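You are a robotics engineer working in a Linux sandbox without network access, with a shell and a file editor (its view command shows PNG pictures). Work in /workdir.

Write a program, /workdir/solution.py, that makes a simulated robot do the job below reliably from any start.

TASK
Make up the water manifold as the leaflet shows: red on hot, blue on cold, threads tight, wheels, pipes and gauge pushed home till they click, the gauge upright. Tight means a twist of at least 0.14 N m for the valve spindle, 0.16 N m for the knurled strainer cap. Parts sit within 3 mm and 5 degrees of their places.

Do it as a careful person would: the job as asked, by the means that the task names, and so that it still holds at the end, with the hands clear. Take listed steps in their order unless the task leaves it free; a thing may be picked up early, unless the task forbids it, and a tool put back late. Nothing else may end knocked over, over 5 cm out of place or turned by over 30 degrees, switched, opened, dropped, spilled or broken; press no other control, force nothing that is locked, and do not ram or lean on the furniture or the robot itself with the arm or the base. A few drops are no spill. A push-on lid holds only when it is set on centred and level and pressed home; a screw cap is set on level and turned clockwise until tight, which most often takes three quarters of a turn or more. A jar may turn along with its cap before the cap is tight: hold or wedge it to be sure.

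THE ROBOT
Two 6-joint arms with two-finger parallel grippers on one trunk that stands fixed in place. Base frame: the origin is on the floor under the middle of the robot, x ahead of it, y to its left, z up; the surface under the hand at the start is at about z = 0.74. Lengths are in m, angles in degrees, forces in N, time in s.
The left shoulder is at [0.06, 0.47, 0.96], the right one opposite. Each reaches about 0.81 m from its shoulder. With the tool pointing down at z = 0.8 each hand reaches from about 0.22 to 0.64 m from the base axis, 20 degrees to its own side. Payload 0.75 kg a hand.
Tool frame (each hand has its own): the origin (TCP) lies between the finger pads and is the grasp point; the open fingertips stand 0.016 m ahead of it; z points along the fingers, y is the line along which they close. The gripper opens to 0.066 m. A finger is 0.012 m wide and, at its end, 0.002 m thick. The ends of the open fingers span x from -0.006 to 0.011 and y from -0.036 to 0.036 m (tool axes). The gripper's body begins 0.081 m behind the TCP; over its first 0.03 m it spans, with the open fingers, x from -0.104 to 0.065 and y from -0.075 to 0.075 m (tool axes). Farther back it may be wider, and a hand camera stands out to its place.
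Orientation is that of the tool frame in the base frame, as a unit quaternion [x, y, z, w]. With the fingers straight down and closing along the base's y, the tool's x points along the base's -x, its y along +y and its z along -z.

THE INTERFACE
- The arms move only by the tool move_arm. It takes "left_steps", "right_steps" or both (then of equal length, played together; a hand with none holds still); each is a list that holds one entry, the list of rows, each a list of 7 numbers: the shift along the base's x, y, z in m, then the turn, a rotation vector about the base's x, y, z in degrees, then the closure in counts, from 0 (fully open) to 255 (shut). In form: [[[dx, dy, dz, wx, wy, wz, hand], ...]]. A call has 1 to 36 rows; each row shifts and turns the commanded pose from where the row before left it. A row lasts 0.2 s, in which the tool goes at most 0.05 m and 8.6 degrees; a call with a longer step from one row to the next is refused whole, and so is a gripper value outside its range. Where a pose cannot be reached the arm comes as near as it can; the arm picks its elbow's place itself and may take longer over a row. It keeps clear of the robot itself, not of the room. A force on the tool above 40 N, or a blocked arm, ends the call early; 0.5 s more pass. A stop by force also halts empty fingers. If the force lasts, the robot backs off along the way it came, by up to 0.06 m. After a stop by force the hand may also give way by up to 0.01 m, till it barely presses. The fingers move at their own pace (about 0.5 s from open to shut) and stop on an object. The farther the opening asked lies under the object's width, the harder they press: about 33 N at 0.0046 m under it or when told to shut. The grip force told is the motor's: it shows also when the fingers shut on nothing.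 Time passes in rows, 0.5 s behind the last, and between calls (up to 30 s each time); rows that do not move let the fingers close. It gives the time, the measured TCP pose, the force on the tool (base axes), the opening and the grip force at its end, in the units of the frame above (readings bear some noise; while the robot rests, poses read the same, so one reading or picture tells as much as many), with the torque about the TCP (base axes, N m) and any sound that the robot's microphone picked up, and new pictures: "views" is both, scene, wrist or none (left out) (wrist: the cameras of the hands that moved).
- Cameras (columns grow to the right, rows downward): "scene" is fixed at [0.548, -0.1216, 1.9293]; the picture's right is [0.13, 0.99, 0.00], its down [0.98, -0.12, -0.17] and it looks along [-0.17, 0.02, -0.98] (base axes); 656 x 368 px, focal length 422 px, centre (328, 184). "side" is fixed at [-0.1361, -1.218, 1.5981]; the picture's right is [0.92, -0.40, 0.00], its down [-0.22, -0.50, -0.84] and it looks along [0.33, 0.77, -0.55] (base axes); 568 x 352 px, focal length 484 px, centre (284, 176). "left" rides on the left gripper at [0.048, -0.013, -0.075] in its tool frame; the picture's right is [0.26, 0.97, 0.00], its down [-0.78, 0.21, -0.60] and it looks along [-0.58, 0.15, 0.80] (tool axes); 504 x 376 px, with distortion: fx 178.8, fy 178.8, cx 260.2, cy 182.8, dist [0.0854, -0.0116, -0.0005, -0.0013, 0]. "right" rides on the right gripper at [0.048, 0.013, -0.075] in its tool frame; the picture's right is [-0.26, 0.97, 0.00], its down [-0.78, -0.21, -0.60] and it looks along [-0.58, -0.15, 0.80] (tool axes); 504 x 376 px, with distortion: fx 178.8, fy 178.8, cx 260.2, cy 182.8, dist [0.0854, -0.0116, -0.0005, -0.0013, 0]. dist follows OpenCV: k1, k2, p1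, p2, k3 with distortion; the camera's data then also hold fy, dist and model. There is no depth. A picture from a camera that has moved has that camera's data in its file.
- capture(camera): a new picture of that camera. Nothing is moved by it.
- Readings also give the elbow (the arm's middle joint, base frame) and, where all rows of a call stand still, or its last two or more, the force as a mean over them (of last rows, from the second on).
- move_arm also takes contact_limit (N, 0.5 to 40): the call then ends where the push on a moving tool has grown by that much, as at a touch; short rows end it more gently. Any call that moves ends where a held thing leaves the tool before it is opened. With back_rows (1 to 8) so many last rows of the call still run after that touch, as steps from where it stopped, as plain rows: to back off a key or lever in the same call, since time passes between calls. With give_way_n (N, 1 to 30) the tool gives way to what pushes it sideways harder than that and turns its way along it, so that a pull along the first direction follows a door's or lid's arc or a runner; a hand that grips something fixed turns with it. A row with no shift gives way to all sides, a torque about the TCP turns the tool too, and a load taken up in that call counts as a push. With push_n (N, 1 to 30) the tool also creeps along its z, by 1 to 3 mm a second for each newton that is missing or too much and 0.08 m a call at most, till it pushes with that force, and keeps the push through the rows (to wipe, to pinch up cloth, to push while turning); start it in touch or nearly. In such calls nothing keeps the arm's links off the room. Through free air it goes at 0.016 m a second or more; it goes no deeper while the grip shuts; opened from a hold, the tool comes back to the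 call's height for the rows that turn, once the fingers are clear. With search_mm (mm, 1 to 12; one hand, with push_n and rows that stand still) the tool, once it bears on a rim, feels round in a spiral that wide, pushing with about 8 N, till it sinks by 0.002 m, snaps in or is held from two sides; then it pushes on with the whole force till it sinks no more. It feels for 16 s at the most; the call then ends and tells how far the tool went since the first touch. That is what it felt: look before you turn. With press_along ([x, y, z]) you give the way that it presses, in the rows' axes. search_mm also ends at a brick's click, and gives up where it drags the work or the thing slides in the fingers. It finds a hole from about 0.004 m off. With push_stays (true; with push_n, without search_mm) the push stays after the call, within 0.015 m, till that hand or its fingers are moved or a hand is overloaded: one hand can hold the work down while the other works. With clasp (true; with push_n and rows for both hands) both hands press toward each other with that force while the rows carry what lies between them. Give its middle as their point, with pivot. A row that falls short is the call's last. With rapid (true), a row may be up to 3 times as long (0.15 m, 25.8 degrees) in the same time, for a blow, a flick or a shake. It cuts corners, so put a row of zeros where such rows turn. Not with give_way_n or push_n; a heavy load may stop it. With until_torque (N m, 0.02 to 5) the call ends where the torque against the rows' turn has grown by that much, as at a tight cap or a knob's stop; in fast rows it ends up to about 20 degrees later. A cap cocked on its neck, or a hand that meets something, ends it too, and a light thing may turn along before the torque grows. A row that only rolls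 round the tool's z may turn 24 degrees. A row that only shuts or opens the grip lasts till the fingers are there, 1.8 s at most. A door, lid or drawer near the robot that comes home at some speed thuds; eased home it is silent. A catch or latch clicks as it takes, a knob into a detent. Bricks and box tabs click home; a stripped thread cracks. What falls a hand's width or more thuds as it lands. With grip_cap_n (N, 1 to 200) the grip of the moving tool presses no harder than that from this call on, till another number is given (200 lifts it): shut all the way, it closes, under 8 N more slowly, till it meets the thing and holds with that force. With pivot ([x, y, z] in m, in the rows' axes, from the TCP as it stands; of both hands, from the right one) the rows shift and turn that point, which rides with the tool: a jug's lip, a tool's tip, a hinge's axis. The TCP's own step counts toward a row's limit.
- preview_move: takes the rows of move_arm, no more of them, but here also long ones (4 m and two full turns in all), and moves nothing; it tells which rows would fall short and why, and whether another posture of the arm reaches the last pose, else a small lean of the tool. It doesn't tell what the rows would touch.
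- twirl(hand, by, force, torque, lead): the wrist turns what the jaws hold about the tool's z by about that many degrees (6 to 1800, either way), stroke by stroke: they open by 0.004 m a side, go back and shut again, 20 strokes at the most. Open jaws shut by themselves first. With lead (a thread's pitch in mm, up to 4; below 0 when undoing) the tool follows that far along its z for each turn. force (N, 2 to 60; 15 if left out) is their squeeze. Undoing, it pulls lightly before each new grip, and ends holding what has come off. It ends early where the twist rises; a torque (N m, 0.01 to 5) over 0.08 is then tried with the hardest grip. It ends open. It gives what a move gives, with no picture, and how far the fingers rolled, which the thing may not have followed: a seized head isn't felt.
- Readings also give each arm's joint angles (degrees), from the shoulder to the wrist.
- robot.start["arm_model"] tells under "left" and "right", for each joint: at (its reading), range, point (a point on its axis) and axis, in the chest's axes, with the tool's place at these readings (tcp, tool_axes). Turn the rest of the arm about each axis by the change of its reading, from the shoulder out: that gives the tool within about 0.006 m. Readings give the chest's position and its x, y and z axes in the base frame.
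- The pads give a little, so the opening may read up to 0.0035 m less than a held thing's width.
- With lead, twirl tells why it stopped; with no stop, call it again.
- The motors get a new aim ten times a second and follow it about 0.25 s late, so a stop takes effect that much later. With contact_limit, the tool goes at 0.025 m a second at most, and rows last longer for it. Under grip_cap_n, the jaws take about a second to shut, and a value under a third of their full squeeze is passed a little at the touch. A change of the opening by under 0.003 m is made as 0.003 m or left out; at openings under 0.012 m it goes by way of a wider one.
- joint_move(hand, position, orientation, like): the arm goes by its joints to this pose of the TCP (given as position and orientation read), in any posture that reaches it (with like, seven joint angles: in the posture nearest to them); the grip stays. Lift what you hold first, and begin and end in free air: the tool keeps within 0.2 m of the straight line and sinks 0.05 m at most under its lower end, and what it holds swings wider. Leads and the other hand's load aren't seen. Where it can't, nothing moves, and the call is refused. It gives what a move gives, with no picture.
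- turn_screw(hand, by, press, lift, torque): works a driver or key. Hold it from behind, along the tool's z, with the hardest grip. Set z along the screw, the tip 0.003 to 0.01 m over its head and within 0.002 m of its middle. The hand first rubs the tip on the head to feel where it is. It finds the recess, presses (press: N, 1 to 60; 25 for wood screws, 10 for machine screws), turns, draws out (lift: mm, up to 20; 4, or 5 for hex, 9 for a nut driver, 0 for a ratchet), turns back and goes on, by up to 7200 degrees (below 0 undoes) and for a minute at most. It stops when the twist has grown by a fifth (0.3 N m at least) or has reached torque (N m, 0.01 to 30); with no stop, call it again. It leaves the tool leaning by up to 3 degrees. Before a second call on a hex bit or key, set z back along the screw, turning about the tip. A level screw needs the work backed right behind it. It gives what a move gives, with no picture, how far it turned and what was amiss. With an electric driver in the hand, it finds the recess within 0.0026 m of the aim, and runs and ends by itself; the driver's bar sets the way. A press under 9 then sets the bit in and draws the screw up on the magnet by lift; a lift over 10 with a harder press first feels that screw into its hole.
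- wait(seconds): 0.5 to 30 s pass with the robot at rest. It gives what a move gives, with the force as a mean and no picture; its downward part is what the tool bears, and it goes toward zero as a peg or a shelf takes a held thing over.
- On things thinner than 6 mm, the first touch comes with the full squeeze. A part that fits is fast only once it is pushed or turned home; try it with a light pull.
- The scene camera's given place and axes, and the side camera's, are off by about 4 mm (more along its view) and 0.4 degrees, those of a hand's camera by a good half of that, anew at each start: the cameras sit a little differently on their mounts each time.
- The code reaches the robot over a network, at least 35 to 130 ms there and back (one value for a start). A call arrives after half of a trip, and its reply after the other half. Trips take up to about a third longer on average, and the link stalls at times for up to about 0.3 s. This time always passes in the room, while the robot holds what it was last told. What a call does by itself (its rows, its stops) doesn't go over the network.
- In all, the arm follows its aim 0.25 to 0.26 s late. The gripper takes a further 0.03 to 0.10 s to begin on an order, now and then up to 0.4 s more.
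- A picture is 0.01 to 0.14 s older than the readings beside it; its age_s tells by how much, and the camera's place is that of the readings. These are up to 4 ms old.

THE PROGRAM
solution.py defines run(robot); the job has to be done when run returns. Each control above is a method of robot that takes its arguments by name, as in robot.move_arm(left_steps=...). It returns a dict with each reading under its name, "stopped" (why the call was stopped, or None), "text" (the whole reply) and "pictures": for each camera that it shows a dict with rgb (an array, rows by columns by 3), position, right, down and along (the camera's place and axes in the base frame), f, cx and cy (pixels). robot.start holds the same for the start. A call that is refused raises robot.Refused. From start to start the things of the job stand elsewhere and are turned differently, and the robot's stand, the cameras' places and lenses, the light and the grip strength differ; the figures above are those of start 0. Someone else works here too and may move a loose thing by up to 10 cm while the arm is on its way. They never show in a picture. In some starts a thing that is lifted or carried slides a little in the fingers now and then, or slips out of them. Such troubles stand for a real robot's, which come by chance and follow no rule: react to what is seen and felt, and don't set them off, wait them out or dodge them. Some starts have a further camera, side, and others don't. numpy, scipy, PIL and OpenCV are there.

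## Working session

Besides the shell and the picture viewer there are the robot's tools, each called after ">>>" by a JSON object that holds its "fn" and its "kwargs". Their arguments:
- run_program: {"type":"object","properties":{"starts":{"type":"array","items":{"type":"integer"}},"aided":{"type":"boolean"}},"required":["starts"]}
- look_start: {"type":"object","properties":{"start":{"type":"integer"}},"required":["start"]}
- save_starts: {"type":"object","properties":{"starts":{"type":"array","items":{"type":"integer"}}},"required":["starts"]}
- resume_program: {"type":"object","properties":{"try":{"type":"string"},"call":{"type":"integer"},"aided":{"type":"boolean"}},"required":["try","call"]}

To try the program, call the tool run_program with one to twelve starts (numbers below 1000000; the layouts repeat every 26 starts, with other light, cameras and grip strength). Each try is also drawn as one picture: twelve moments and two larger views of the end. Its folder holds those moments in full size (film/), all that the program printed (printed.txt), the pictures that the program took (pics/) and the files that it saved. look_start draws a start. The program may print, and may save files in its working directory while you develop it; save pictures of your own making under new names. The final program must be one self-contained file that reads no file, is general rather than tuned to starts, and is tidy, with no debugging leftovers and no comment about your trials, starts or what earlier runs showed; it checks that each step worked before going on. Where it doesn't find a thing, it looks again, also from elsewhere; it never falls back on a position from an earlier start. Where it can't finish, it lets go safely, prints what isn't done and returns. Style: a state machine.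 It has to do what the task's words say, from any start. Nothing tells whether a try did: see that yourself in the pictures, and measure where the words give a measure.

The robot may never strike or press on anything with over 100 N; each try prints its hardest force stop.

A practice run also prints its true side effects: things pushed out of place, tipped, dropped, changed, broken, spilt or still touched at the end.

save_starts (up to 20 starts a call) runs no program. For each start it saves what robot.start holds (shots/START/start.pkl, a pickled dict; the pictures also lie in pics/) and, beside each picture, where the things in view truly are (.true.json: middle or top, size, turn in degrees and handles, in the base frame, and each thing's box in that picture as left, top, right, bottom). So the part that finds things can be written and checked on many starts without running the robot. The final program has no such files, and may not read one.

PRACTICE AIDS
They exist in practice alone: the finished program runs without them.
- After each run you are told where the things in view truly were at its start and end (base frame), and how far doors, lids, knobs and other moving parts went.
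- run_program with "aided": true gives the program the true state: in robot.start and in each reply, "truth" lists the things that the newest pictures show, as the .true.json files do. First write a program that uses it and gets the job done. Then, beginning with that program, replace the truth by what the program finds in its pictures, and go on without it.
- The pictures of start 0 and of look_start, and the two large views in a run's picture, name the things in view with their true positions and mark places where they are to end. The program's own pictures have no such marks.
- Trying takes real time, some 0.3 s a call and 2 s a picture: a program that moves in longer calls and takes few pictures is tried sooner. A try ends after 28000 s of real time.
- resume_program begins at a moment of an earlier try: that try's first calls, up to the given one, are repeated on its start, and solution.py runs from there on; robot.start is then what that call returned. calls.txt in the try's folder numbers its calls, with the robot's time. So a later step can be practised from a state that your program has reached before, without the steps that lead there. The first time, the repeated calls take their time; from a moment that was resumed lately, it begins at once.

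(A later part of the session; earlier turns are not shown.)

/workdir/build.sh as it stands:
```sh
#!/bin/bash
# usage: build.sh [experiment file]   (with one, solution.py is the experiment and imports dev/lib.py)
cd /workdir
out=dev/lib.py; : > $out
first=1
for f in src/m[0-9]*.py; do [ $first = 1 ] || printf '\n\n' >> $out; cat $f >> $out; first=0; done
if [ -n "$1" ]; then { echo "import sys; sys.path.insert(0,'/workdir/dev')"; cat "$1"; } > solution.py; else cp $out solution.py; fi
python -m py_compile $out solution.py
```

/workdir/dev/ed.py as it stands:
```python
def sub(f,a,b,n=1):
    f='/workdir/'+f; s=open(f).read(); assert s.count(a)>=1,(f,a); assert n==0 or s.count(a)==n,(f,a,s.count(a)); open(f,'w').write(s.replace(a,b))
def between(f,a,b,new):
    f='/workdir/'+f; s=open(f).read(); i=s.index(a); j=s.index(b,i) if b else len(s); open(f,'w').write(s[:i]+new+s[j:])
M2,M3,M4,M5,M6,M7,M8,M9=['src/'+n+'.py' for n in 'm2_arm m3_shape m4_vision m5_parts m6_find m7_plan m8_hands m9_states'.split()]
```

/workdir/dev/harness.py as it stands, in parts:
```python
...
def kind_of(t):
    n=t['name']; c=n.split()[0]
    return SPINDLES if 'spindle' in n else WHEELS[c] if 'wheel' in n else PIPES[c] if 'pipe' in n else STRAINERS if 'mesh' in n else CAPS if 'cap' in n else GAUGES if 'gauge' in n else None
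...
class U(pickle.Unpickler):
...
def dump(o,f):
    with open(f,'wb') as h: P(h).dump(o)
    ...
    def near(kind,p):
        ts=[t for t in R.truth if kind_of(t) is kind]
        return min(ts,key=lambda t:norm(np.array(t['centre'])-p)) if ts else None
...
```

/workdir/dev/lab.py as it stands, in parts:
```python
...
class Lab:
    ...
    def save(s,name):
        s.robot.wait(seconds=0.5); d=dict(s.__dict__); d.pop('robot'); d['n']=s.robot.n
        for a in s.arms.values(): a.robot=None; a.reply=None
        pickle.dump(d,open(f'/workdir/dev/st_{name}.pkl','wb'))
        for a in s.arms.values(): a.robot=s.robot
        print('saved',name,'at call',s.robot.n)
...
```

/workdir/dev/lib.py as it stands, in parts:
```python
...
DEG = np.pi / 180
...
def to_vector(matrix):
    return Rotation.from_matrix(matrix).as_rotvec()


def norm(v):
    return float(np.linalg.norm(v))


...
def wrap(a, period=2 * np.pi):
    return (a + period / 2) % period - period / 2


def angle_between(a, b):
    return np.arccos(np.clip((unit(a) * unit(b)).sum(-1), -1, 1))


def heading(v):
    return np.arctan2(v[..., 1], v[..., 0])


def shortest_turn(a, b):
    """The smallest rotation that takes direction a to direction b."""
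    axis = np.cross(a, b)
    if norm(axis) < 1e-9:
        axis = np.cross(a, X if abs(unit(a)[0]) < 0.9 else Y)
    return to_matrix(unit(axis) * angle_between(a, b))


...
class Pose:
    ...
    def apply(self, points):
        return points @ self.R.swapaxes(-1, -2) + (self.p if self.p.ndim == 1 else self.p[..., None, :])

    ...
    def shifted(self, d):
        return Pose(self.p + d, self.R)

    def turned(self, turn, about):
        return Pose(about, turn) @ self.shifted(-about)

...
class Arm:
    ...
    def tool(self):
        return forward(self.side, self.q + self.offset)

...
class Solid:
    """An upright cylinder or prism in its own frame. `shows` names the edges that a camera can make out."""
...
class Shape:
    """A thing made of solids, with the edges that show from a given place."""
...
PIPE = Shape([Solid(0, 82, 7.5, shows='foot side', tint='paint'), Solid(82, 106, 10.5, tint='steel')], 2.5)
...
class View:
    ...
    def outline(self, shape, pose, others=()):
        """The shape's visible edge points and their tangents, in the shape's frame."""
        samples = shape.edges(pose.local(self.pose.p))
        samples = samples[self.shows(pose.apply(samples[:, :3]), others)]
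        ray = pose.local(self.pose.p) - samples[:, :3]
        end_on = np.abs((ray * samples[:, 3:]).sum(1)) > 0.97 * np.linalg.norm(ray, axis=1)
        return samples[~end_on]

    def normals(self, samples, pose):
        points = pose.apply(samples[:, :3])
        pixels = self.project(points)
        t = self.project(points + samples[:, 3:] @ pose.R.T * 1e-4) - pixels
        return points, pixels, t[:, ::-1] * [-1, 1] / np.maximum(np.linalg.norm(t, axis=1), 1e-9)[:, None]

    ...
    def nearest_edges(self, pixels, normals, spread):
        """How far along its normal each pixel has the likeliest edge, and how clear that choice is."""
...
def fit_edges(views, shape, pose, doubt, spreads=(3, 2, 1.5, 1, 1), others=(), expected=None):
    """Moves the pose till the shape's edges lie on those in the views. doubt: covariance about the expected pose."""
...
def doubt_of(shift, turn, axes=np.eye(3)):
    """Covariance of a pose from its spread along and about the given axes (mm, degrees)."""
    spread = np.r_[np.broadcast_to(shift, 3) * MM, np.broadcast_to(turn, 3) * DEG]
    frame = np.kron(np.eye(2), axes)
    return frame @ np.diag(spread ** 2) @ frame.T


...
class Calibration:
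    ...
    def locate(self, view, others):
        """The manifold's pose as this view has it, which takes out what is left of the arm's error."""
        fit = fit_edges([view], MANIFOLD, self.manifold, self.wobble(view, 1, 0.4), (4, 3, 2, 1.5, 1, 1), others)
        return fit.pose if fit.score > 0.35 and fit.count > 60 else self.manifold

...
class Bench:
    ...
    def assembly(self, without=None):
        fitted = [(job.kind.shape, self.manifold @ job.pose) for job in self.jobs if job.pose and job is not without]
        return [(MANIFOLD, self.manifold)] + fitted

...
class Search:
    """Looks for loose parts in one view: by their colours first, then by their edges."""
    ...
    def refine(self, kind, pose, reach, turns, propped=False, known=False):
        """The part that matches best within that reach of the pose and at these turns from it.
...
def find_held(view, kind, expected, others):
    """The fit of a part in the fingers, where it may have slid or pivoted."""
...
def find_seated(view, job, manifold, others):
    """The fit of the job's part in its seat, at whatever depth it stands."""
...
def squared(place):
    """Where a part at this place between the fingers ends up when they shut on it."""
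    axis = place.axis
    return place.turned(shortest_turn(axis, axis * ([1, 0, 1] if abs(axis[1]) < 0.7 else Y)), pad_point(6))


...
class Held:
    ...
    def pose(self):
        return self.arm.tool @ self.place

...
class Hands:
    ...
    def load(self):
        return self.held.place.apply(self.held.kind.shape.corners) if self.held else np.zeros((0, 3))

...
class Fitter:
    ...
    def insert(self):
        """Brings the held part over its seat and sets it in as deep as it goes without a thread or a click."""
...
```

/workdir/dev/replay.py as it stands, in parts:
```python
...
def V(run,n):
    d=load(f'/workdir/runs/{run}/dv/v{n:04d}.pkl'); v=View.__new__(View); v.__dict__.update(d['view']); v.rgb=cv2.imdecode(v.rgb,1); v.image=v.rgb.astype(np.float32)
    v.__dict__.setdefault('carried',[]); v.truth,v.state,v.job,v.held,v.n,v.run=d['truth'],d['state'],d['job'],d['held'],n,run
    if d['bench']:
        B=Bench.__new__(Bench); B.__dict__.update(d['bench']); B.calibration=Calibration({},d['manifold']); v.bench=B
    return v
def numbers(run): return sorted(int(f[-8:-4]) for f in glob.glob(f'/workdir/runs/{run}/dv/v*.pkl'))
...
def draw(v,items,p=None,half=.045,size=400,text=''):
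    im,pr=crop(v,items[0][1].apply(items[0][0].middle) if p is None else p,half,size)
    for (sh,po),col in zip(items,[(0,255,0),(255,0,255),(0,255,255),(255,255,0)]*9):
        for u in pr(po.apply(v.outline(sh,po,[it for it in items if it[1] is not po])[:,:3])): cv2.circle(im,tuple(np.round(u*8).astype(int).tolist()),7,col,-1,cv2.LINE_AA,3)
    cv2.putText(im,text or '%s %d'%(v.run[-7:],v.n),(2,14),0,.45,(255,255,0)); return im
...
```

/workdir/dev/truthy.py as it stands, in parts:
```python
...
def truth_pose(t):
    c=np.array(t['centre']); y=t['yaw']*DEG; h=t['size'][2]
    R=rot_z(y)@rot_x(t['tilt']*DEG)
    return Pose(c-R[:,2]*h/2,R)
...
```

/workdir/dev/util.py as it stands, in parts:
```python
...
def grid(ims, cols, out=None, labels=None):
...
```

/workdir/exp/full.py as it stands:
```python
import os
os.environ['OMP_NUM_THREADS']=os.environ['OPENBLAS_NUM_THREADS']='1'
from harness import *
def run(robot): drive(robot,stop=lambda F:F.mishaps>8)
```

```bash
cd /workdir; cat dev/recs.py | head -40; cat dev/truthy.py; cat > dev/t.py <<'E'
from replay import *
ims=[]
for run,n in (('035_start68',1061),('035_start68',1065),('035_start57',1028),('035_start57',1030),('035_start70',1144),('035_start71',1498),('035_start71',1456),('035_start74',1085)):
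    v=V(run,n); kind,exp=v.held
    fit=find_held(v,kind,exp,v.bench.assembly())
    kept=fit_edges([v],PIPE,exp,doubt_of([2,2,2],[3,4,3],v.tool.R),(3,2,1.5,1,1,1),v.bench.assembly())
    print(run,n,'kept %.2f %d'%(kept.score,kept.count),'fit %.2f %d'%(fit.score,fit.count), v.tool.R.T@to_vector(fit.pose.R@exp.R.T)/DEG)
    ims.append(draw(v,[(PIPE,exp)],half=.06,size=480)); ims.append(draw(v,[(PIPE,fit.pose)],p=exp.apply(PIPE.middle),half=.06,size=480))
grid(ims,4).save('/workdir/v/a.png')
E
cd dev; OMP_NUM_THREADS=1 python t.py
```

```text
from dv import *
def load(run):
    f=open(f'/workdir/runs/{run}/rec.pkl','rb'); out=[]
    while True:
        try: out.append(pickle.load(f))
        except EOFError: return out
class FakeRobot:
    def __init__(s,start): s.start=start
def views_of(run):
    """calibrated wrist views with truth, scene views, calibration"""
    R=load(run); x,p,Rm=pickle.load(open(f'/workdir/runs/{run}/cal.pkl','rb'))
    arms={s:Arm(FakeRobot(R[0][2]),s) for s in SIDES}
    cal=Calibration(arms,Pose(p,Rm)); cal.x=x; cal.manifold=nudged(cal.first,x[:6])
    for s,a in arms.items(): a.offset=x[cal.span(s)][:6].copy()
    out=[];scenes=[]
    for i,(n,k,r) in enumerate(R):
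        if not isinstance(r,dict): continue
        if 'left_position' in r:
            for a in arms.values(): a.read(r)
        for c,pic in r.get('pictures',{}).items():
            if c in SIDES: v=cal.view(arms[c],pic); out.append(v)
            elif c=='scene': v=View(pic,given_pose(pic)); scenes.append(v)
            else: continue
            v.truth=r.get('truth',[]); v.call=i; v.run=run
    return out,scenes,cal
RUNS=['011_start0','012_start4','012_start6','012_start10','012_start21']
def crop(v,p,half_m,size=240,gamma=0.8):
    c=v.project(p); h=half_m/norm(p-v.pose.p)*v.focal[0]
    A=np.array([[2*h/size,0,c[0]-h],[0,2*h/size,c[1]-h]])
    im=cv2.warpAffine((255*(v.rgb/255.)**gamma).astype(np.uint8),A,(size,size),flags=cv2.INTER_CUBIC|cv2.WARP_INVERSE_MAP)
    return im,(lambda P:(v.project(P)-(c-h))*size/(2*h))
from lib import *
def truth_pose(t):
    c=np.array(t['centre']); y=t['yaw']*DEG; h=t['size'][2]
    R=rot_z(y)@rot_x(t['tilt']*DEG)
    return Pose(c-R[:,2]*h/2,R)
SH={'spindle':SPINDLE,'wheel':WHEEL,'mesh':STRAINER,'cap':CAP,'gauge':GAUGE,'pipe':PIPE}
def shape_of(t): return next((s for k,s in SH.items() if k in t['name']),None)
035_start68 1061 kept 0.74 64 fit 0.74 64 [0.27 0.72 0.38]
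035_start68 1065 kept 0.63 80 fit 0.74 76 [ 0.71 -5.85  1.08]
035_start57 1028 kept 0.73 93 fit 0.73 93 [-0.06 -0.67 -0.15]
035_start57 1030 kept 0.66 83 fit 0.75 84 [ 0.28 -7.36  1.6 ]
035_start70 1144 kept 0.56 83 fit 0.63 80 [-0.48 -5.77 -0.75]
035_start71 1498 kept 0.66 101 fit 0.75 91 [ 0.    3.89 -0.46]
035_start71 1456 kept 0.76 110 fit 0.76 110 [-0.08 -2.23  1.1 ]
035_start74 1085 kept 0.79 80 fit 0.79 80 [-0.02 -2.09  1.07]
```

View /workdir/v/a.png

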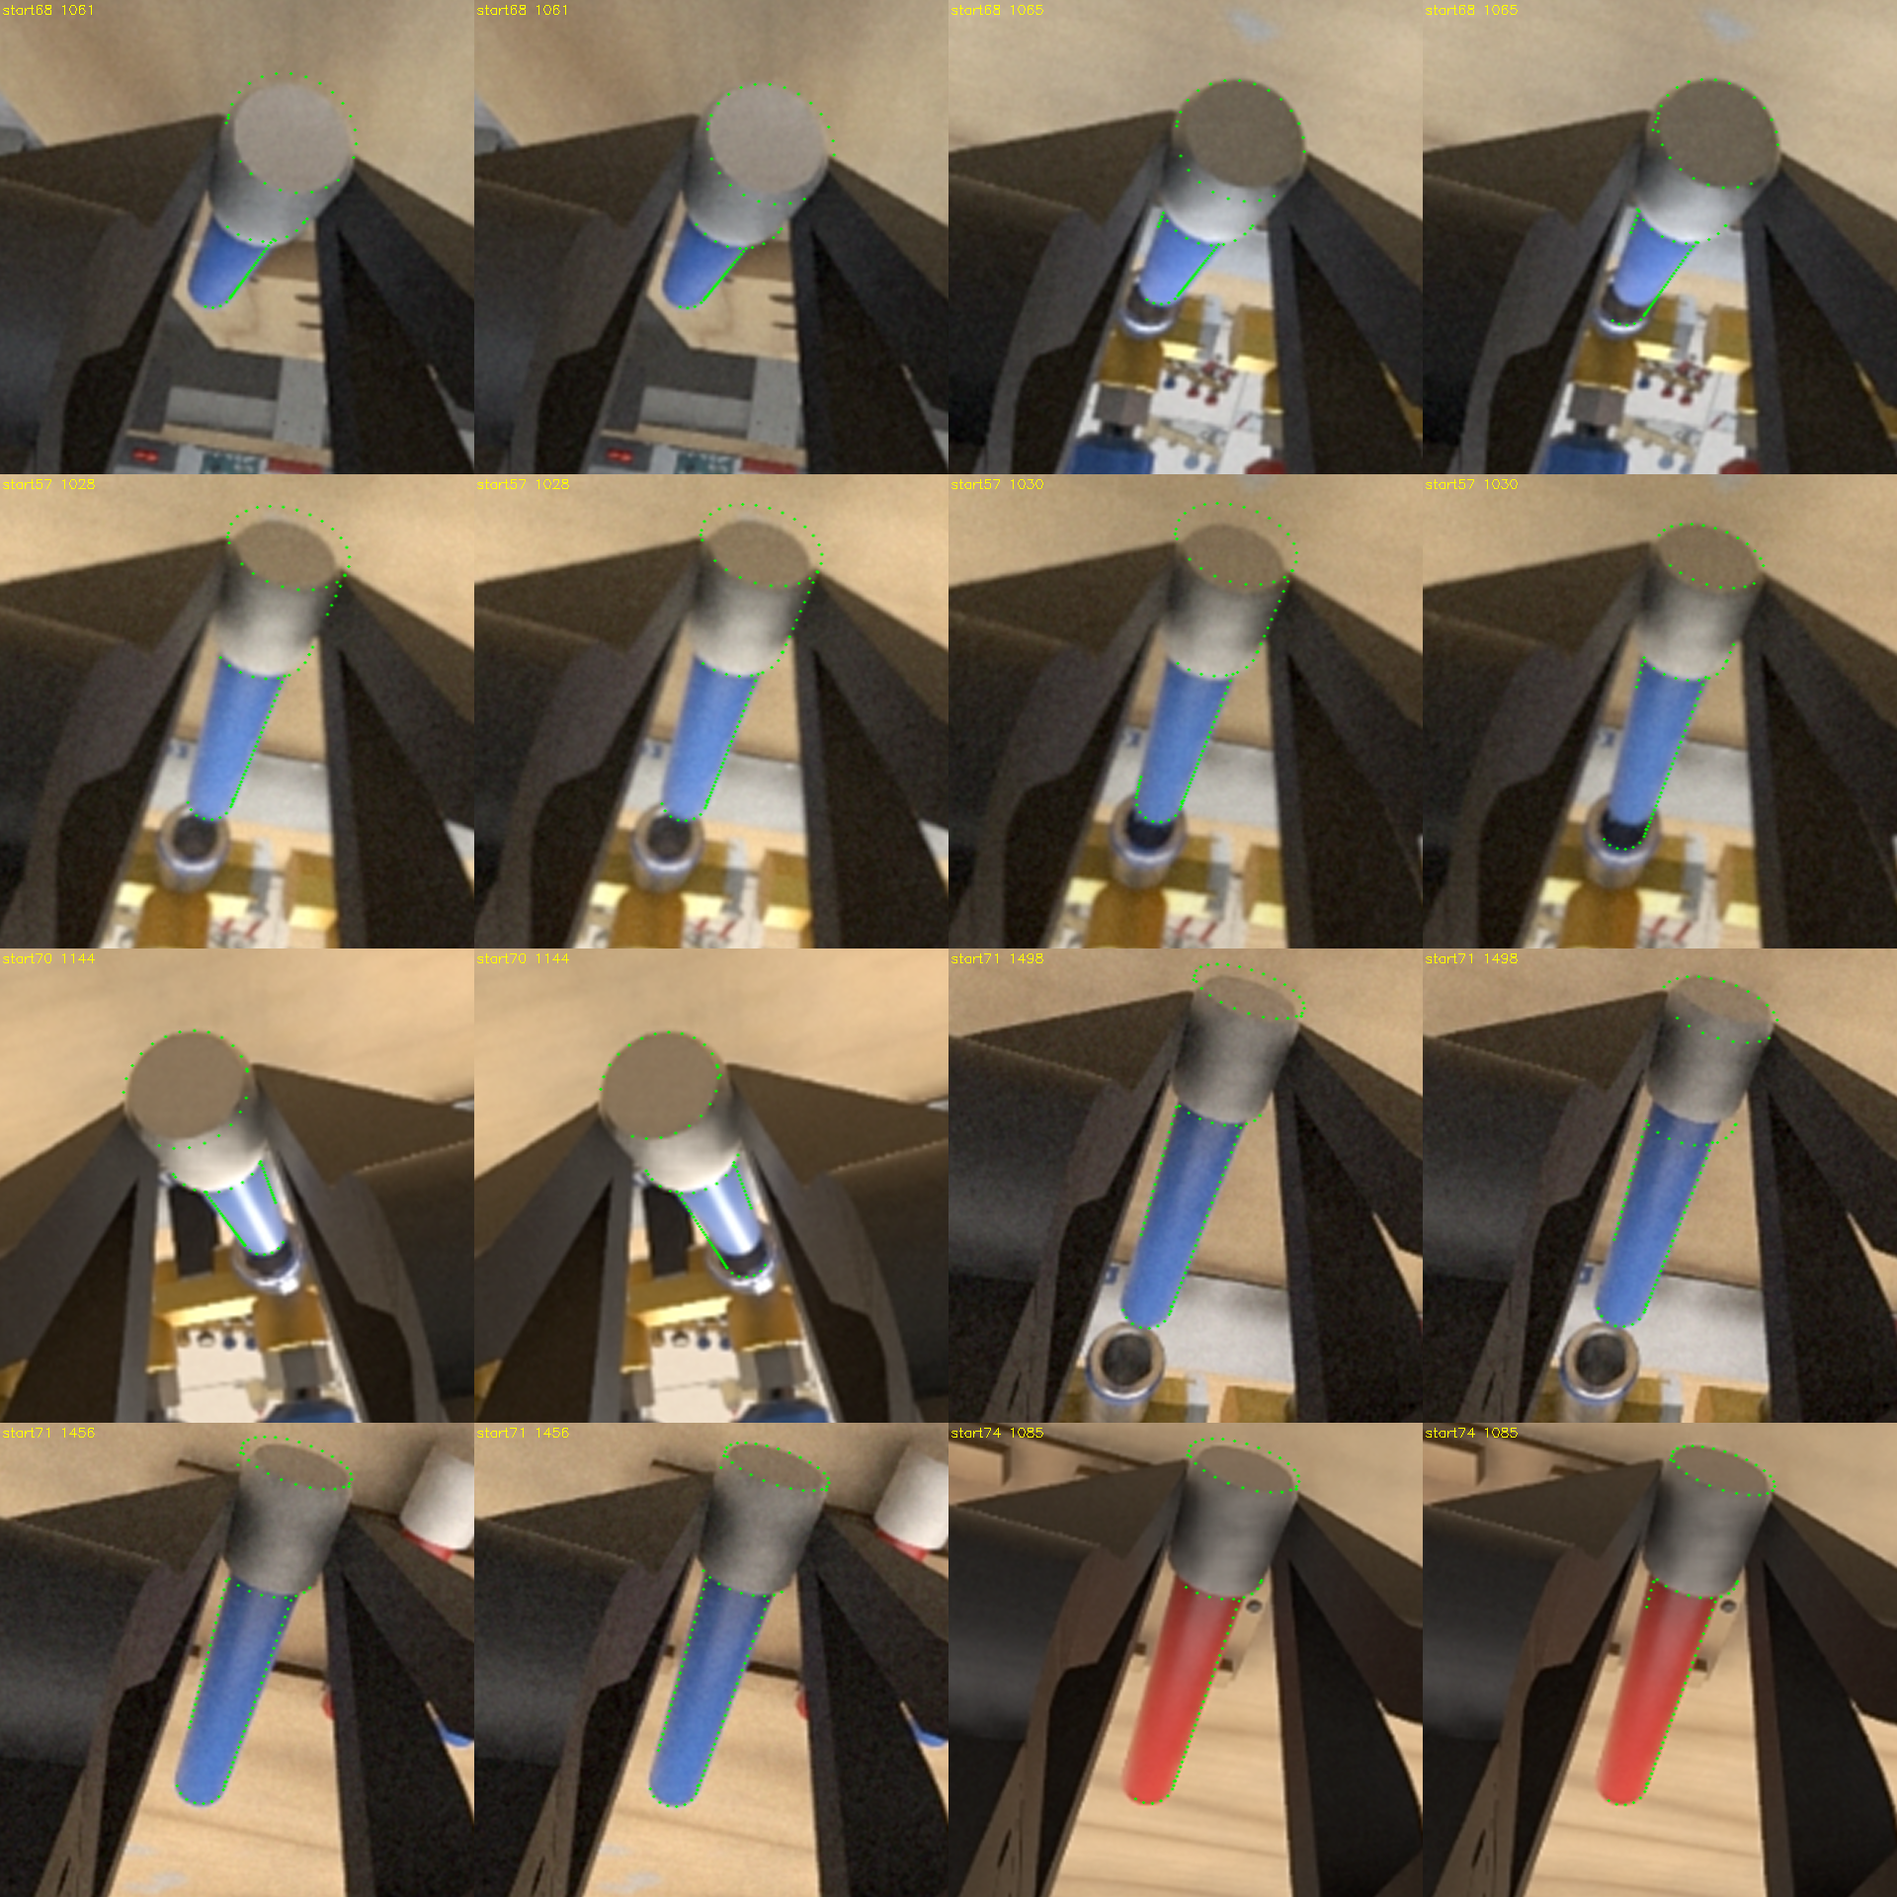

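```bash
cd /workdir; sed -n 1,153p src/m3_shape.py; cat dev/coll.py
```

```text
# ---------------------------------------------------------------- shapes (drawn in mm)

def polygon(sides, radius, phase=0.0):
    a = phase * DEG + np.arange(sides) * 2 * np.pi / sides
    return radius * np.c_[np.cos(a), np.sin(a)]


def rectangle(x0, x1, y0, y1):
    return np.array([[x0, y0], [x1, y0], [x1, y1], [x0, y1]], float)


def raised(outline, z):
    return np.c_[outline, np.full(len(outline), z)]


class Solid:
    """An upright cylinder or prism in its own frame. `shows` names the edges that a camera can make out."""

    def __init__(self, z0, z1, section, at=(0, 0, 0), axes=np.eye(3), shows='foot side top', rings=(), tint=None):
        self.frame = Pose(np.array(at) * MM, axes)
        self.z0, self.z1, self.shows, self.tint = z0 * MM, z1 * MM, shows, tint
        self.radius = section * MM if np.isscalar(section) else None
        self.outline = (polygon(12, section) if self.radius else section) * MM
        self.rings = [(r * MM, z * MM) for r, z in rings]

    def planes(self):
        """Twelve side planes and two end planes, as outward normals and offsets."""
        along = np.roll(self.outline, -1, 0) - self.outline
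        normals = np.c_[along[:, 1], -along[:, 0]] / np.linalg.norm(along, axis=1)[:, None]
        sides = np.c_[normals, np.zeros(len(normals)), (normals * self.outline).sum(1)]
        planes = np.vstack([np.resize(sides, (12, 4)), [0, 0, 1, self.z1], [0, 0, -1, -self.z0]])
        normals = planes[:, :3] @ self.frame.R.T
        return np.c_[normals, planes[:, 3] + normals @ self.frame.p]

    def creases(self, step):
        """Points and tangents on the edges that do not depend on where the camera is."""
        found = [np.zeros((0, 6))]
        ends = [z for z, name in ((self.z0, 'foot'), (self.z1, 'top')) if name in self.shows]
        for r, z in self.rings + [(self.radius, z) for z in ends if self.radius]:
            around = polygon(max(12, int(2 * np.pi * r / step)), 1, 3)
            found.append(np.c_[r * around, np.full(len(around), z), -around[:, 1], around[:, 0], 0 * around[:, 0]])
        if not self.radius:
            for a, b in zip(self.outline, np.roll(self.outline, -1, 0)):
                found += [segment(np.r_[a, z], np.r_[b, z], step) for z in ends]
                if 'side' in self.shows:
                    found.append(segment(np.r_[a, self.z0], np.r_[a, self.z1], step))
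        return self.placed(np.vstack(found))

    def silhouette(self, eye, step):
        e = self.frame.local(eye)
        if not self.radius or 'side' not in self.shows or np.hypot(e[0], e[1]) <= self.radius:
            return np.zeros((0, 6))
        spread = np.arccos(self.radius / np.hypot(e[0], e[1]))
        feet = [self.radius * np.array([np.cos(a), np.sin(a)]) for a in (heading(e) - spread, heading(e) + spread)]
        return self.placed(np.vstack([segment(np.r_[f, self.z0], np.r_[f, self.z1], step) for f in feet]))

    def placed(self, samples):
        return np.c_[self.frame.apply(samples[:, :3]), samples[:, 3:] @ self.frame.R.T]

    def core(self):
        ring = np.vstack([0.7 * self.outline[::max(1, len(self.outline) // 6)], [0, 0]])
        return self.frame.apply(np.vstack([raised(ring, z) for z in segment(Z * self.z0, Z * self.z1, 6 * MM)[:, 2]]))

    def corners(self, levels=2):
        return self.frame.apply(np.vstack([raised(self.outline, z) for z in np.linspace(self.z0, self.z1, levels)]))


def segment(a, b, step):
    n = max(1, int(round(norm(b - a) / step)))
    return np.c_[a + (np.arange(n)[:, None] + 0.5) / n * (b - a), np.tile(unit(b - a), (n, 1))]


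def behind(points, eye, planes, margin):
    """Which points lie behind one of the convex bodies, each grown by the margin, as seen from the eye."""
    room = planes[..., 3] + margin - planes[..., :3] @ eye
    rate = ((points - eye) @ planes[..., :3].reshape(-1, 3).T).reshape((len(points),) + room.shape)
    t = room / np.where(np.abs(rate) < 1e-12, 1e-12, rate)
    enter, leave = np.where(rate < 0, t, 0).max(2), np.where(rate >= 0, t, 1).min(2)
    return (np.minimum(leave, 1) > np.maximum(enter, 0)).any(1)


class Shape:
    """A thing made of solids, with the edges that show from a given place."""

    def __init__(self, solids, step=2.0):
        self.solids, self.step = solids, step * MM
        self.planes = np.array([s.planes() for s in solids])
        self.creases = np.vstack([s.creases(self.step) for s in solids])
        self.corners = np.vstack([s.corners() for s in solids])
        self.middle = (self.corners.min(0) + self.corners.max(0)) / 2

    def edges(self, eye):
        samples = np.vstack([self.creases] + [s.silhouette(eye, self.step) for s in self.solids])
        return samples[~behind(samples[:, :3], eye, self.planes, -0.15 * MM)]

    def depth(self, points):
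        """How deep inside it the deepest of the points lies."""
        return (self.planes[..., 3:] - self.planes[..., :3] @ points.T).min(1).max()


TOWARD_ROBOT = rot_y(-np.pi / 2)
ALONG_BAR = rot_x(-np.pi / 2)
VALVE_Y = (0, -65, -145, -210)
GAUGE_Y, STRAINER_Y = -277, -345
BAR_Z, BOSS_TOP, STRAINER_TOP, OUTLET_X = 45, 78, 89.2, -45.3
PLATE = (-34.6, 44.2, -379.3, 49.5)
PLATE_TOP = 2.8


def manifold_solids():
    solids = [Solid(0, PLATE_TOP, rectangle(*PLATE), shows='top'),
              Solid(BAR_Z, BOSS_TOP - 0.3, 10.9, (0, GAUGE_Y, 0), shows='side', rings=[(10.4, 78), (7.4, 78)]),
              Solid(24, STRAINER_TOP, 19.9, (0, STRAINER_Y, 0), rings=[(12.3, STRAINER_TOP)])]
    for y in VALVE_Y:
        solids += [Solid(BAR_Z, BOSS_TOP - 0.3, 14.9, (0, y, 0), shows='side', rings=[(14.4, 78), (10.55, 78)]),
                   Solid(0, -OUTLET_X, 12.4, (0, y, BAR_Z), TOWARD_ROBOT, 'side top', [(8, -OUTLET_X)]),
                   Solid(39.4, 42, 12.8, (0, y, BAR_Z), TOWARD_ROBOT, 'foot top')]
    for y0, y1 in ((-97, 33), (STRAINER_Y, -115)):
        solids += [Solid(y0, y1, polygon(8, 16), (0, 0, BAR_Z), ALONG_BAR, 'foot side'),
                   Solid(y1 - 2, y1 + 6, polygon(6, 17.5), (0, 0, BAR_Z), ALONG_BAR)]
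    solids += [Solid(PLATE_TOP, 37, rectangle(-18, 18, -7.5, 7.5), (0, y, 0), shows='foot side')
               for y in (-32, -178, -308)]
    solids += [Solid(0, PLATE_TOP + 0.2, rectangle(-33.3, -21.5, -20.5, 20.5), (0, y, 0), shows='top')
               for y in (-35.4, -178.8)]
    return solids


MANIFOLD = Shape(manifold_solids(), 3.5)
BOARD_TOP = 20
BOARD = Shape([Solid(0, BOARD_TOP, rectangle(-100, 100, -90, 90), shows='top')]
              + [Solid(0, BOARD_TOP + 0.2, r, (x, y, 0), shows='top')
                 for x, y, r in ((-66, 0, 9.5), (0, 0, 9.5), (-66, 60, 9.5), (0, 60, 9.5), (70, 50, 6.5))], 5)
# The drop beyond the table's near edge and its right end, seen from their corner; nothing is to be put there.
BRINK = Shape([Solid(0, 12, rectangle(-120, 0, y, y + 100)) for y in range(-100, 1400, 100)]
              + [Solid(0, 12, rectangle(x, x + 100, -120, 0)) for x in range(0, 600, 100)], 500)
CRADLE = Shape([Solid(0, 80, rectangle(-30, 30, -14, 2))], 100)

# A part's origin is the middle of the end that goes in first; its z points back out of the hole.
SPINDLE = Shape([Solid(0.8, 12, 8.9, shows='foot side', tint='brass'),
                 Solid(12, 27, polygon(6, 13.8, 30), tint='steel'),
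                 Solid(27, 32, 7.7, shows='side top', tint='steel'),
                 Solid(32, 45.6, 3.4, shows='side top', tint='brass')], 1.5)
WHEEL = Shape([Solid(5, 19.3, polygon(8, 18.85, 22.5), shows='foot top', tint='paint'),
               Solid(0, 22, 7, shows='', tint='paint')], 1.5)
STRAINER = Shape([Solid(1.5, 42, 11.5, shows='side', rings=[(11.5, 3), (11.5, 27.5)]),
                  Solid(42, 53.5, 11.5, shows='side', rings=[(11.5, 52)], tint='steel'),
                  Solid(0, 55, 10.45, shows='foot top')], 1.5)
CAP = Shape([Solid(0, 24, 19.7, shows='foot side', rings=[(18.1, 26)], tint='brass'),
             Solid(24, 26, 17, shows='', tint='brass')])
GAUGE = Shape([Solid(26.4, 45, 24.85, rings=[(22.35, 45.1)], tint='steel'),
               Solid(14, 26.4, 8.2, shows='side'), Solid(0, 14, 5.9, shows='foot side')])
PIPE = Shape([Solid(0, 82, 7.5, shows='foot side', tint='paint'), Solid(82, 106, 10.5, tint='steel')], 2.5)

"""index of all recorded views"""
from replay import *
import os
def index():
    f='/workdir/dev/index.pkl'; I=pickle.load(open(f,'rb')) if os.path.exists(f) else {}
    for d in sorted(glob.glob('/workdir/runs/0[2-9]*/dv')):
        run=d.split('/')[-2]
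        if run<'026' or run in I: continue
        rows=[]
        for n in numbers(run):
            v=V(run,n)
            if hasattr(v,'bench'): rows.append(dict(run=run,n=n,state=v.state,eye=v.pose.p,hand=v.tool is not None,held=v.held and v.held[0].name,truth=[t for t in v.truth if kind_of(t)],M=v.bench.manifold.p))
        I[run]=rows; pickle.dump(I,open(f,'wb'))
    return [r for rows in I.values() for r in rows]
def shift(run,M):
    """calibrated frame minus true frame"""
    P=[t['centre'] for t in __import__('recs').truth(int(run.split('start')[1])%26) if 'pipe' in t['name']]
    return M-[P[0][0]+0.1775+.0035,min(p[1] for p in P)-0.0815,0.74]
if __name__=='__main__':
    R=index(); print(len(R),Counter(r['run'] for r in R if r['truth']))
```

```bash
cd /workdir; cat > dev/t.py <<'E'
from replay import *
ims=[]
for run in ('035_start68','035_start57','035_start71','035_start74'):
    k=0
    for n in numbers(run)[::-1]:
        v=V(run,n)
        if v.state in('inspect','pick') and v.job.kind.shape is PIPE and not v.held and v.tool:
            if v.state=='inspect':
                M=v.bench.calibration.locate(v,v.bench.assembly()[1:]) if False else v.bench.manifold
                f=find_seated(v,v.job,M,v.bench.assembly(v.job)); pose=f.pose
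            else:
                ps=[p for p in v.bench.loose if p.kind is v.job.kind]
                p=min(ps,key=lambda p:norm(p.middle-v.tool.p)); pose=Search(v,v.bench).refine(p.kind,p.pose,3*MM,[0],known=True).pose
            ims.append(draw(v,[(PIPE,pose)],p=pose.apply(Z*.092),half=.026,size=400)); k+=1
            if k==4: break
grid(ims,4).save('/workdir/v/a.png')
E
cd dev; OMP_NUM_THREADS=1 python t.py
```

```text
(no output)
```

View /workdir/v/a.png

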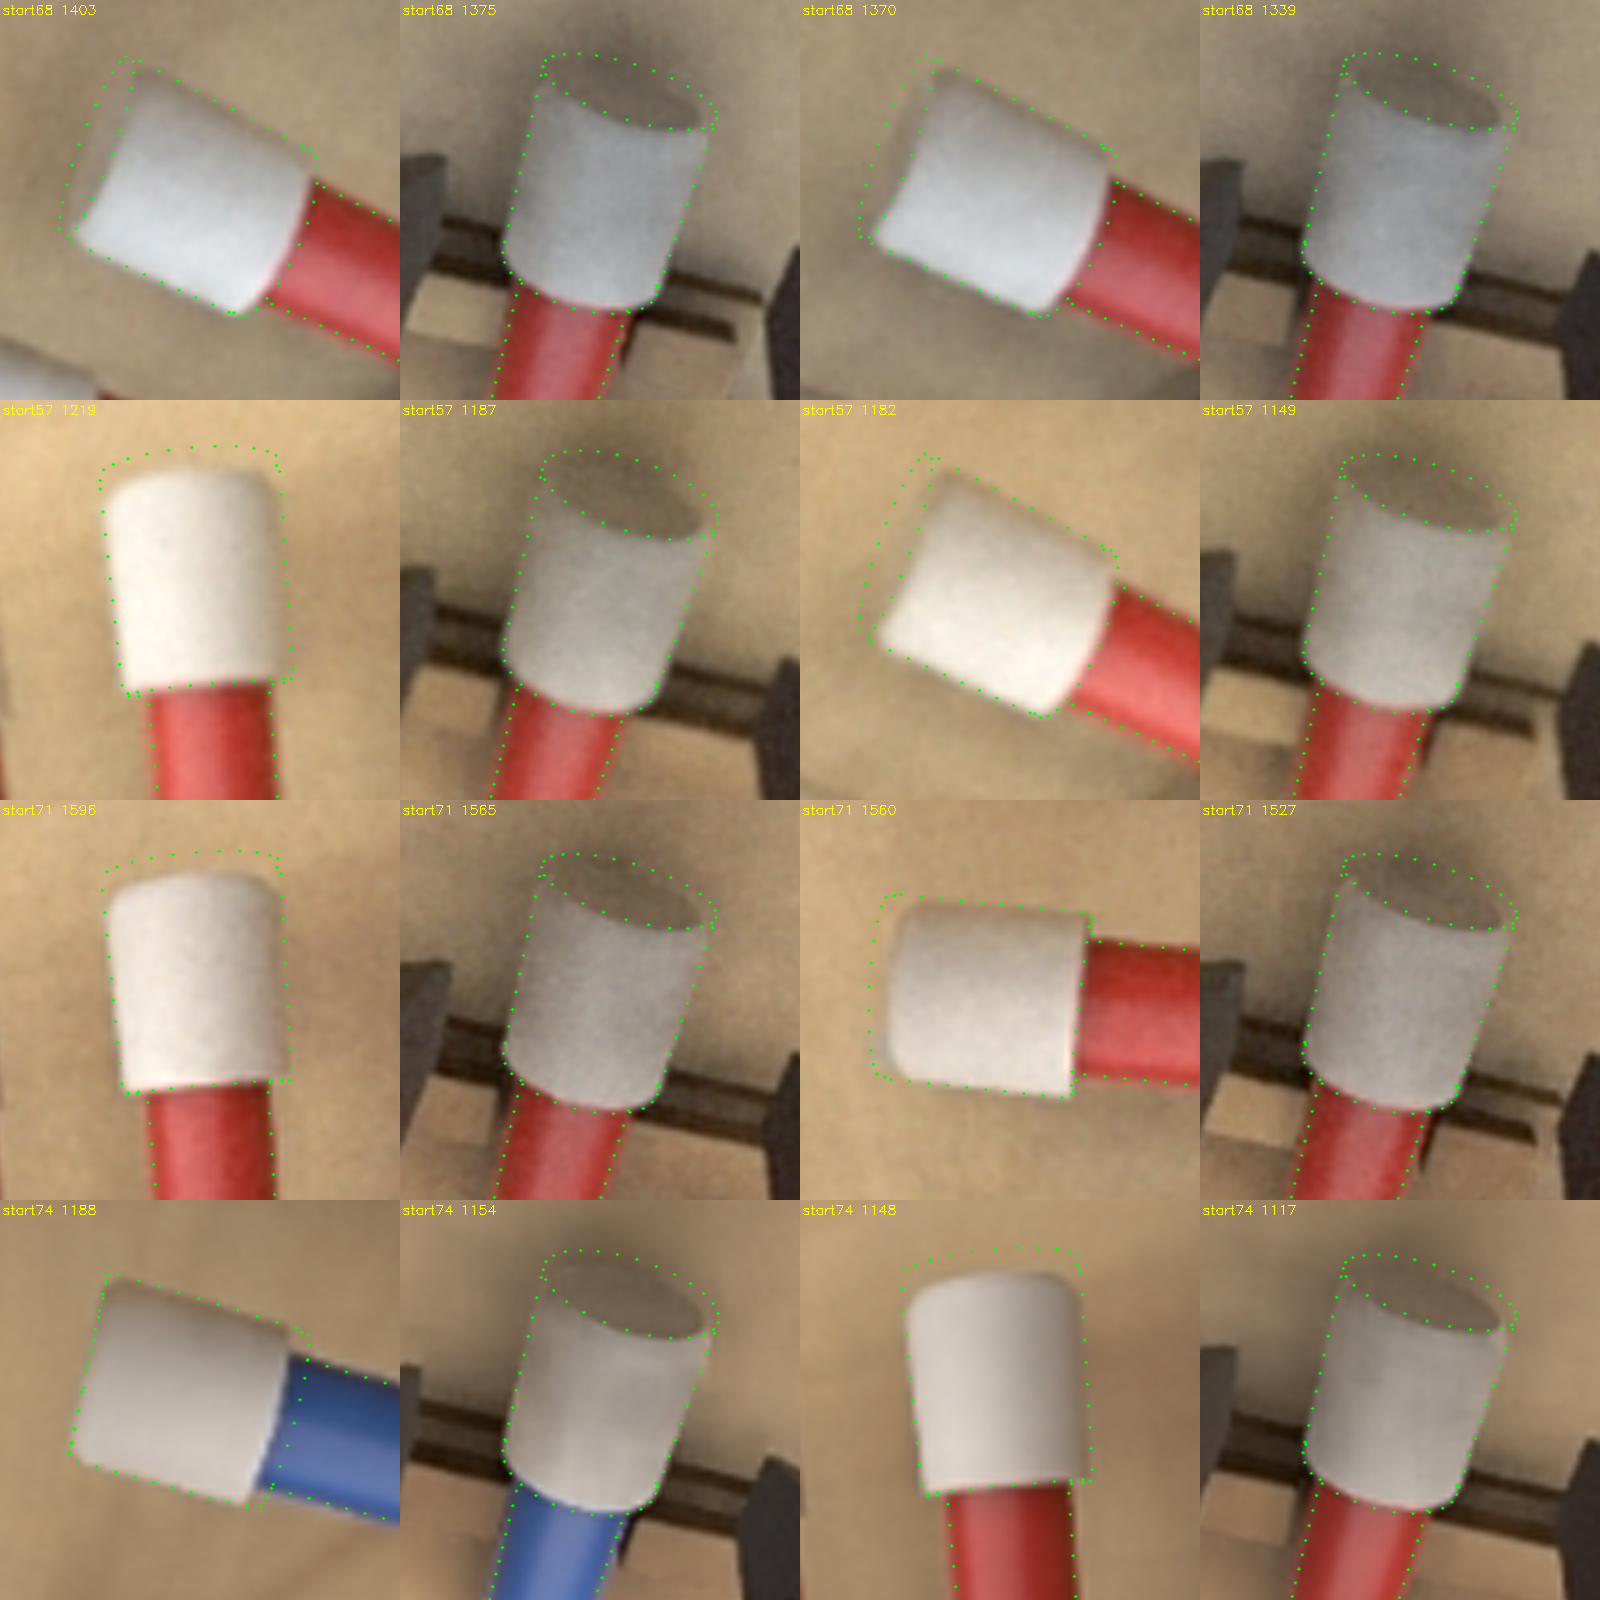

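```bash
cd /workdir; cat > dev/tpipe.py <<'E'
from replay import *
import random
def collect():
    D=[]
    for d in sorted(glob.glob('/workdir/runs/03[15]*/dv')+glob.glob('/workdir/runs/029*/dv')):
        run=d.split('/')[-2]; first=None; k=0
        for n in numbers(run):
            if n<900: continue
            v=V(run,n)
            if not(v.job and v.job.kind.shape is PIPE and v.tool): continue
            if v.state=='pick' and not v.held:
                ps=[p for p in v.bench.loose if p.kind is v.job.kind]
                if not ps: continue
                p=min(ps,key=lambda p:norm(p.middle-v.tool.p)); D.append(('lie',run,n,p.pose))
            elif v.state=='pick' and v.held: D.append(('held',run,n,v.held[1]))
    return D
if __name__=='__main__':
    D=collect(); dump(D,'/tmp/pipes.pkl'); print(len(D))
E
cd dev; OMP_NUM_THREADS=1 python tpipe.py; cat > t.py <<'E'
from replay import *
D=load('/tmp/pipes.pkl')[::3]+load('/tmp/pipes.pkl')[1::6]
Vs=[(V(r,n),p) for k,r,n,p in D]
def make(L,r,R,F,c,tip):
    return Shape([Solid(tip,L,r,shows='foot side',tint='paint'),Solid(L,106-c,R,shows='foot side',rings=[(F,106)],tint='steel')],2.5)
def cost(x):
    sh=make(*x); out=[]
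    for v,p in Vs:
        f=fit_edges([v],sh,p,doubt_of([2,2,2],[1,1,1]),(2,1.5,1,1),v.bench.assembly())
        s=v.outline(sh,f.pose); pts,px,nm=v.normals(s,f.pose); g,w=v.nearest_edges(px,nm,1)
        z=s[:,2]; ww=np.where((z>.081)|(z<.002),3,1)
        out.append(np.average(w*np.exp(-(g/.5)**2),weights=ww))
    return np.mean(out)
x=np.array([84,7.5,10.2,9.5,.7,0]); best=cost(x); print(len(Vs),'old',cost([82,7.5,10.5,10.5,0.01,0]),best)
for step in (.4,.2,.1):
  for rep in range(2):
    for i in range(6):
        for sg in (1,-1):
            while True:
                y=x.copy(); y[i]+=sg*step*(2 if i in(0,4,5) else 1)
                if y[4]<0 or y[5]<0 or y[3]>y[2]: break
                c=cost(y)
                if c>best: x,best=y,c
                else: break
    print(step,[round(a,2) for a in x],best,flush=True)
E
OMP_NUM_THREADS=1 timeout 550 python t.py
```

```text
132
66 old 0.4326722597046754 0.4742274249728972
0.4 [np.float64(83.2), np.float64(7.9), np.float64(11.0), np.float64(9.1), np.float64(1.5), np.float64(0.0)] 0.5976147256382379
0.4 [np.float64(83.2), np.float64(7.9), np.float64(10.6), np.float64(9.1), np.float64(1.5), np.float64(0.0)] 0.6317231988164647
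0.2 [np.float64(83.2), np.float64(7.9), np.float64(10.6), np.float64(9.1), np.float64(1.1), np.float64(0.0)] 0.6318682040337937
0.2 [np.float64(83.2), np.float64(7.9), np.float64(10.6), np.float64(9.1), np.float64(1.1), np.float64(0.0)] 0.6318682040337937
0.1 [np.float64(83.4), np.float64(7.8), np.float64(10.7), np.float64(9.0), np.float64(1.1), np.float64(0.2)] 0.6420569780051124
0.1 [np.float64(83.6), np.float64(7.8), np.float64(10.7), np.float64(9.0), np.float64(1.1), np.float64(0.6)] 0.6466969656744326
```

```bash
cd /workdir; cat > dev/tpipe.py <<'E'
"""replays the pipe insertions: pitch of the estimate against the truth"""
from replay import *
import sys,os
def collect():
    D=[]
    for d in sorted(glob.glob('/workdir/runs/03[1256]*/dv')+glob.glob('/workdir/runs/02[69]*/dv')):
        run=d.split('/')[-2]; cur=None
        for n in numbers(run):
            if n<500: continue
            v=V(run,n)
            if not v.tool or not v.truth: continue
            if v.state=='pick' and not v.held:
                ps=[p for p in v.bench.loose if p.sure]
                p=min(ps,key=lambda p:norm(p.middle-v.tool.p),default=None)
                cur=[run,(n,p.kind,p.pose),[]] if p and p.kind.shape is PIPE else None
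                if cur: D.append(cur)
            elif cur and v.held and v.state in('pick','insert'): cur[2].append(n)
            else: cur=None
    return [d for d in D if len(d[2])>3]
if not os.path.exists('/tmp/pipes2.pkl'): dump(collect(),'/tmp/pipes2.pkl')
D=load('/tmp/pipes2.pkl')
def evaluate(part=0,parts=1,most=5,verbose=False):
    rows=[]
    for run,(n,kind,pose),ns in D[part::parts]:
        v=V(run,n); near=Search(v,v.bench).refine(kind,pose,3*MM,[0],known=True)
        v1=V(run,ns[0]); old=Search.__dict__ and v1.held[1]
        # the grip's place as recorded, moved by the change of the lying fit
        ref=REF[(run,n)] if (run,n) in REF else near.pose
        d=near.pose.apply(PIPE.middle)-ref.apply(PIPE.middle); Rm=shortest_turn(ref.axis,near.pose.axis)
        place=squared(v1.tool.inv()@old.turned(Rm,old.apply(PIPE.middle)).shifted(d))
        row=[]
        for m in ns[:most]:
            w=V(run,m); exp=w.tool@place; w.carried=[(PIPE,exp)]
            fit=lib.find_held(w,kind,exp,w.bench.assembly())
            if fit.score>.3: place=w.tool.inv()@fit.pose
            est=w.tool@place; mid=est.apply(PIPE.middle)
            t=min((t for t in w.truth if kind_of(t) is kind),key=lambda t:norm(t['centre']-mid),default=None)
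            row.append((angle_between(est.axis,Z)/DEG-t['tilt'],wrap(heading(est.axis)-heading(truth_pose(t).axis))/DEG,fit.score) if t and norm(t['centre']-mid)<.03 else (np.nan,np.nan,fit.score))
        rows.append((run,n,near.pose,near.score,row))
        if verbose: print(run,n,'%.2f'%near.score,' '.join('%5.1f/%4.1f/%.2f'%r for r in row),flush=True)
    return rows
REF=load('/tmp/piperef.pkl') if os.path.exists('/tmp/piperef.pkl') else {}
if __name__=='__main__':
    rows=evaluate(verbose=len(sys.argv)>1)
    if not REF: dump({(r[0],r[1]):r[2] for r in rows},'/tmp/piperef.pkl')
    for k in (0,3,4):
        e=np.array([r[4][k] for r in rows if len(r[4])>k])
        print(k,len(e),'pitch mean %.2f sd %.2f max %.1f >3: %d | yaw %.2f sd %.2f | score %.2f'%(np.nanmean(e[:,0]),np.nanstd(e[:,0]),np.nanmax(abs(e[:,0])),(abs(e[:,0])>3).sum(),np.nanmean(e[:,1]),np.nanstd(e[:,1]),e[:,2].mean()))
    print('lying score %.2f'%np.mean([r[3] for r in rows]))
E
cd dev; time OMP_NUM_THREADS=1 python tpipe.py
```

```text
Traceback (most recent call last):
  File "/workdir/dev/tpipe.py", line 44, in <module>
    rows=evaluate(verbose=len(sys.argv)>1)
  File "/workdir/dev/tpipe.py", line 25, in evaluate
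    v=V(run,n); near=Search(v,v.bench).refine(kind,pose,3*MM,[0],known=True)
                     ~~~~~~^^^^^^^^^^^
  File "/workdir/dev/lib.py", line 1107, in __init__
    for shape, pose in self.others[1:] + bench.leaflet + [(BRINK, bench.table.shifted(-Z * 12 * MM))]:
                                                                  ^^^^^^^^^^^
AttributeError: 'Bench' object has no attribute 'table'

real	0m11.135s
user	0m10.549s
sys	0m0.374s
```

```bash
cd /workdir/dev; sed -i "s/B=Bench.__new__(Bench); B.__dict__.update(d\['bench'\]);/B=Bench.__new__(Bench); B.table=Pose([.2,-.6,.74]); B.__dict__.update(d['bench']);/" replay.py; time OMP_NUM_THREADS=1 python tpipe.py
cd ..; python - <<'E'
import sys; sys.path.insert(0,'dev')
from ed import *
sub(M3,"""PIPE = Shape([Solid(0, 82, 7.5, shows='foot side', tint='paint'), Solid(82, 106, 10.5, tint='steel')], 2.5)
""","""PIPE = Shape([Solid(0, 83.8, 7.8, shows='foot side', tint='paint'),
              Solid(83.8, 104.7, 10.6, shows='foot side', rings=[(9, 106)], tint='steel'),
              Solid(104.7, 106, 9, shows='')], 2.5)
""")
E
./build.sh exp/full.py; cd dev;  OMP_NUM_THREADS=1 python tpipe.py
```

```text
0 73 pitch mean 1.05 sd 1.05 max 4.4 >3: 2 | yaw 0.10 sd 0.83 | score 0.74
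3 73 pitch mean 2.35 sd 2.39 max 8.8 >3: 22 | yaw 0.06 sd 1.50 | score 0.73
4 73 pitch mean 3.10 sd 2.47 max 9.5 >3: 51 | yaw 0.06 sd 1.42 | score 0.69
lying score 0.65
0 73 pitch mean -0.16 sd 0.54 max 2.2 >3: 0 | yaw 0.24 sd 0.87 | score 0.86
3 73 pitch mean 0.13 sd 0.37 max 0.9 >3: 0 | yaw 0.21 sd 1.39 | score 0.84
4 73 pitch mean 0.48 sd 0.76 max 2.3 >3: 0 | yaw 0.15 sd 1.29 | score 0.80
lying score 0.76
real	0m34.252s
user	0m30.912s
sys	0m3.325s
```

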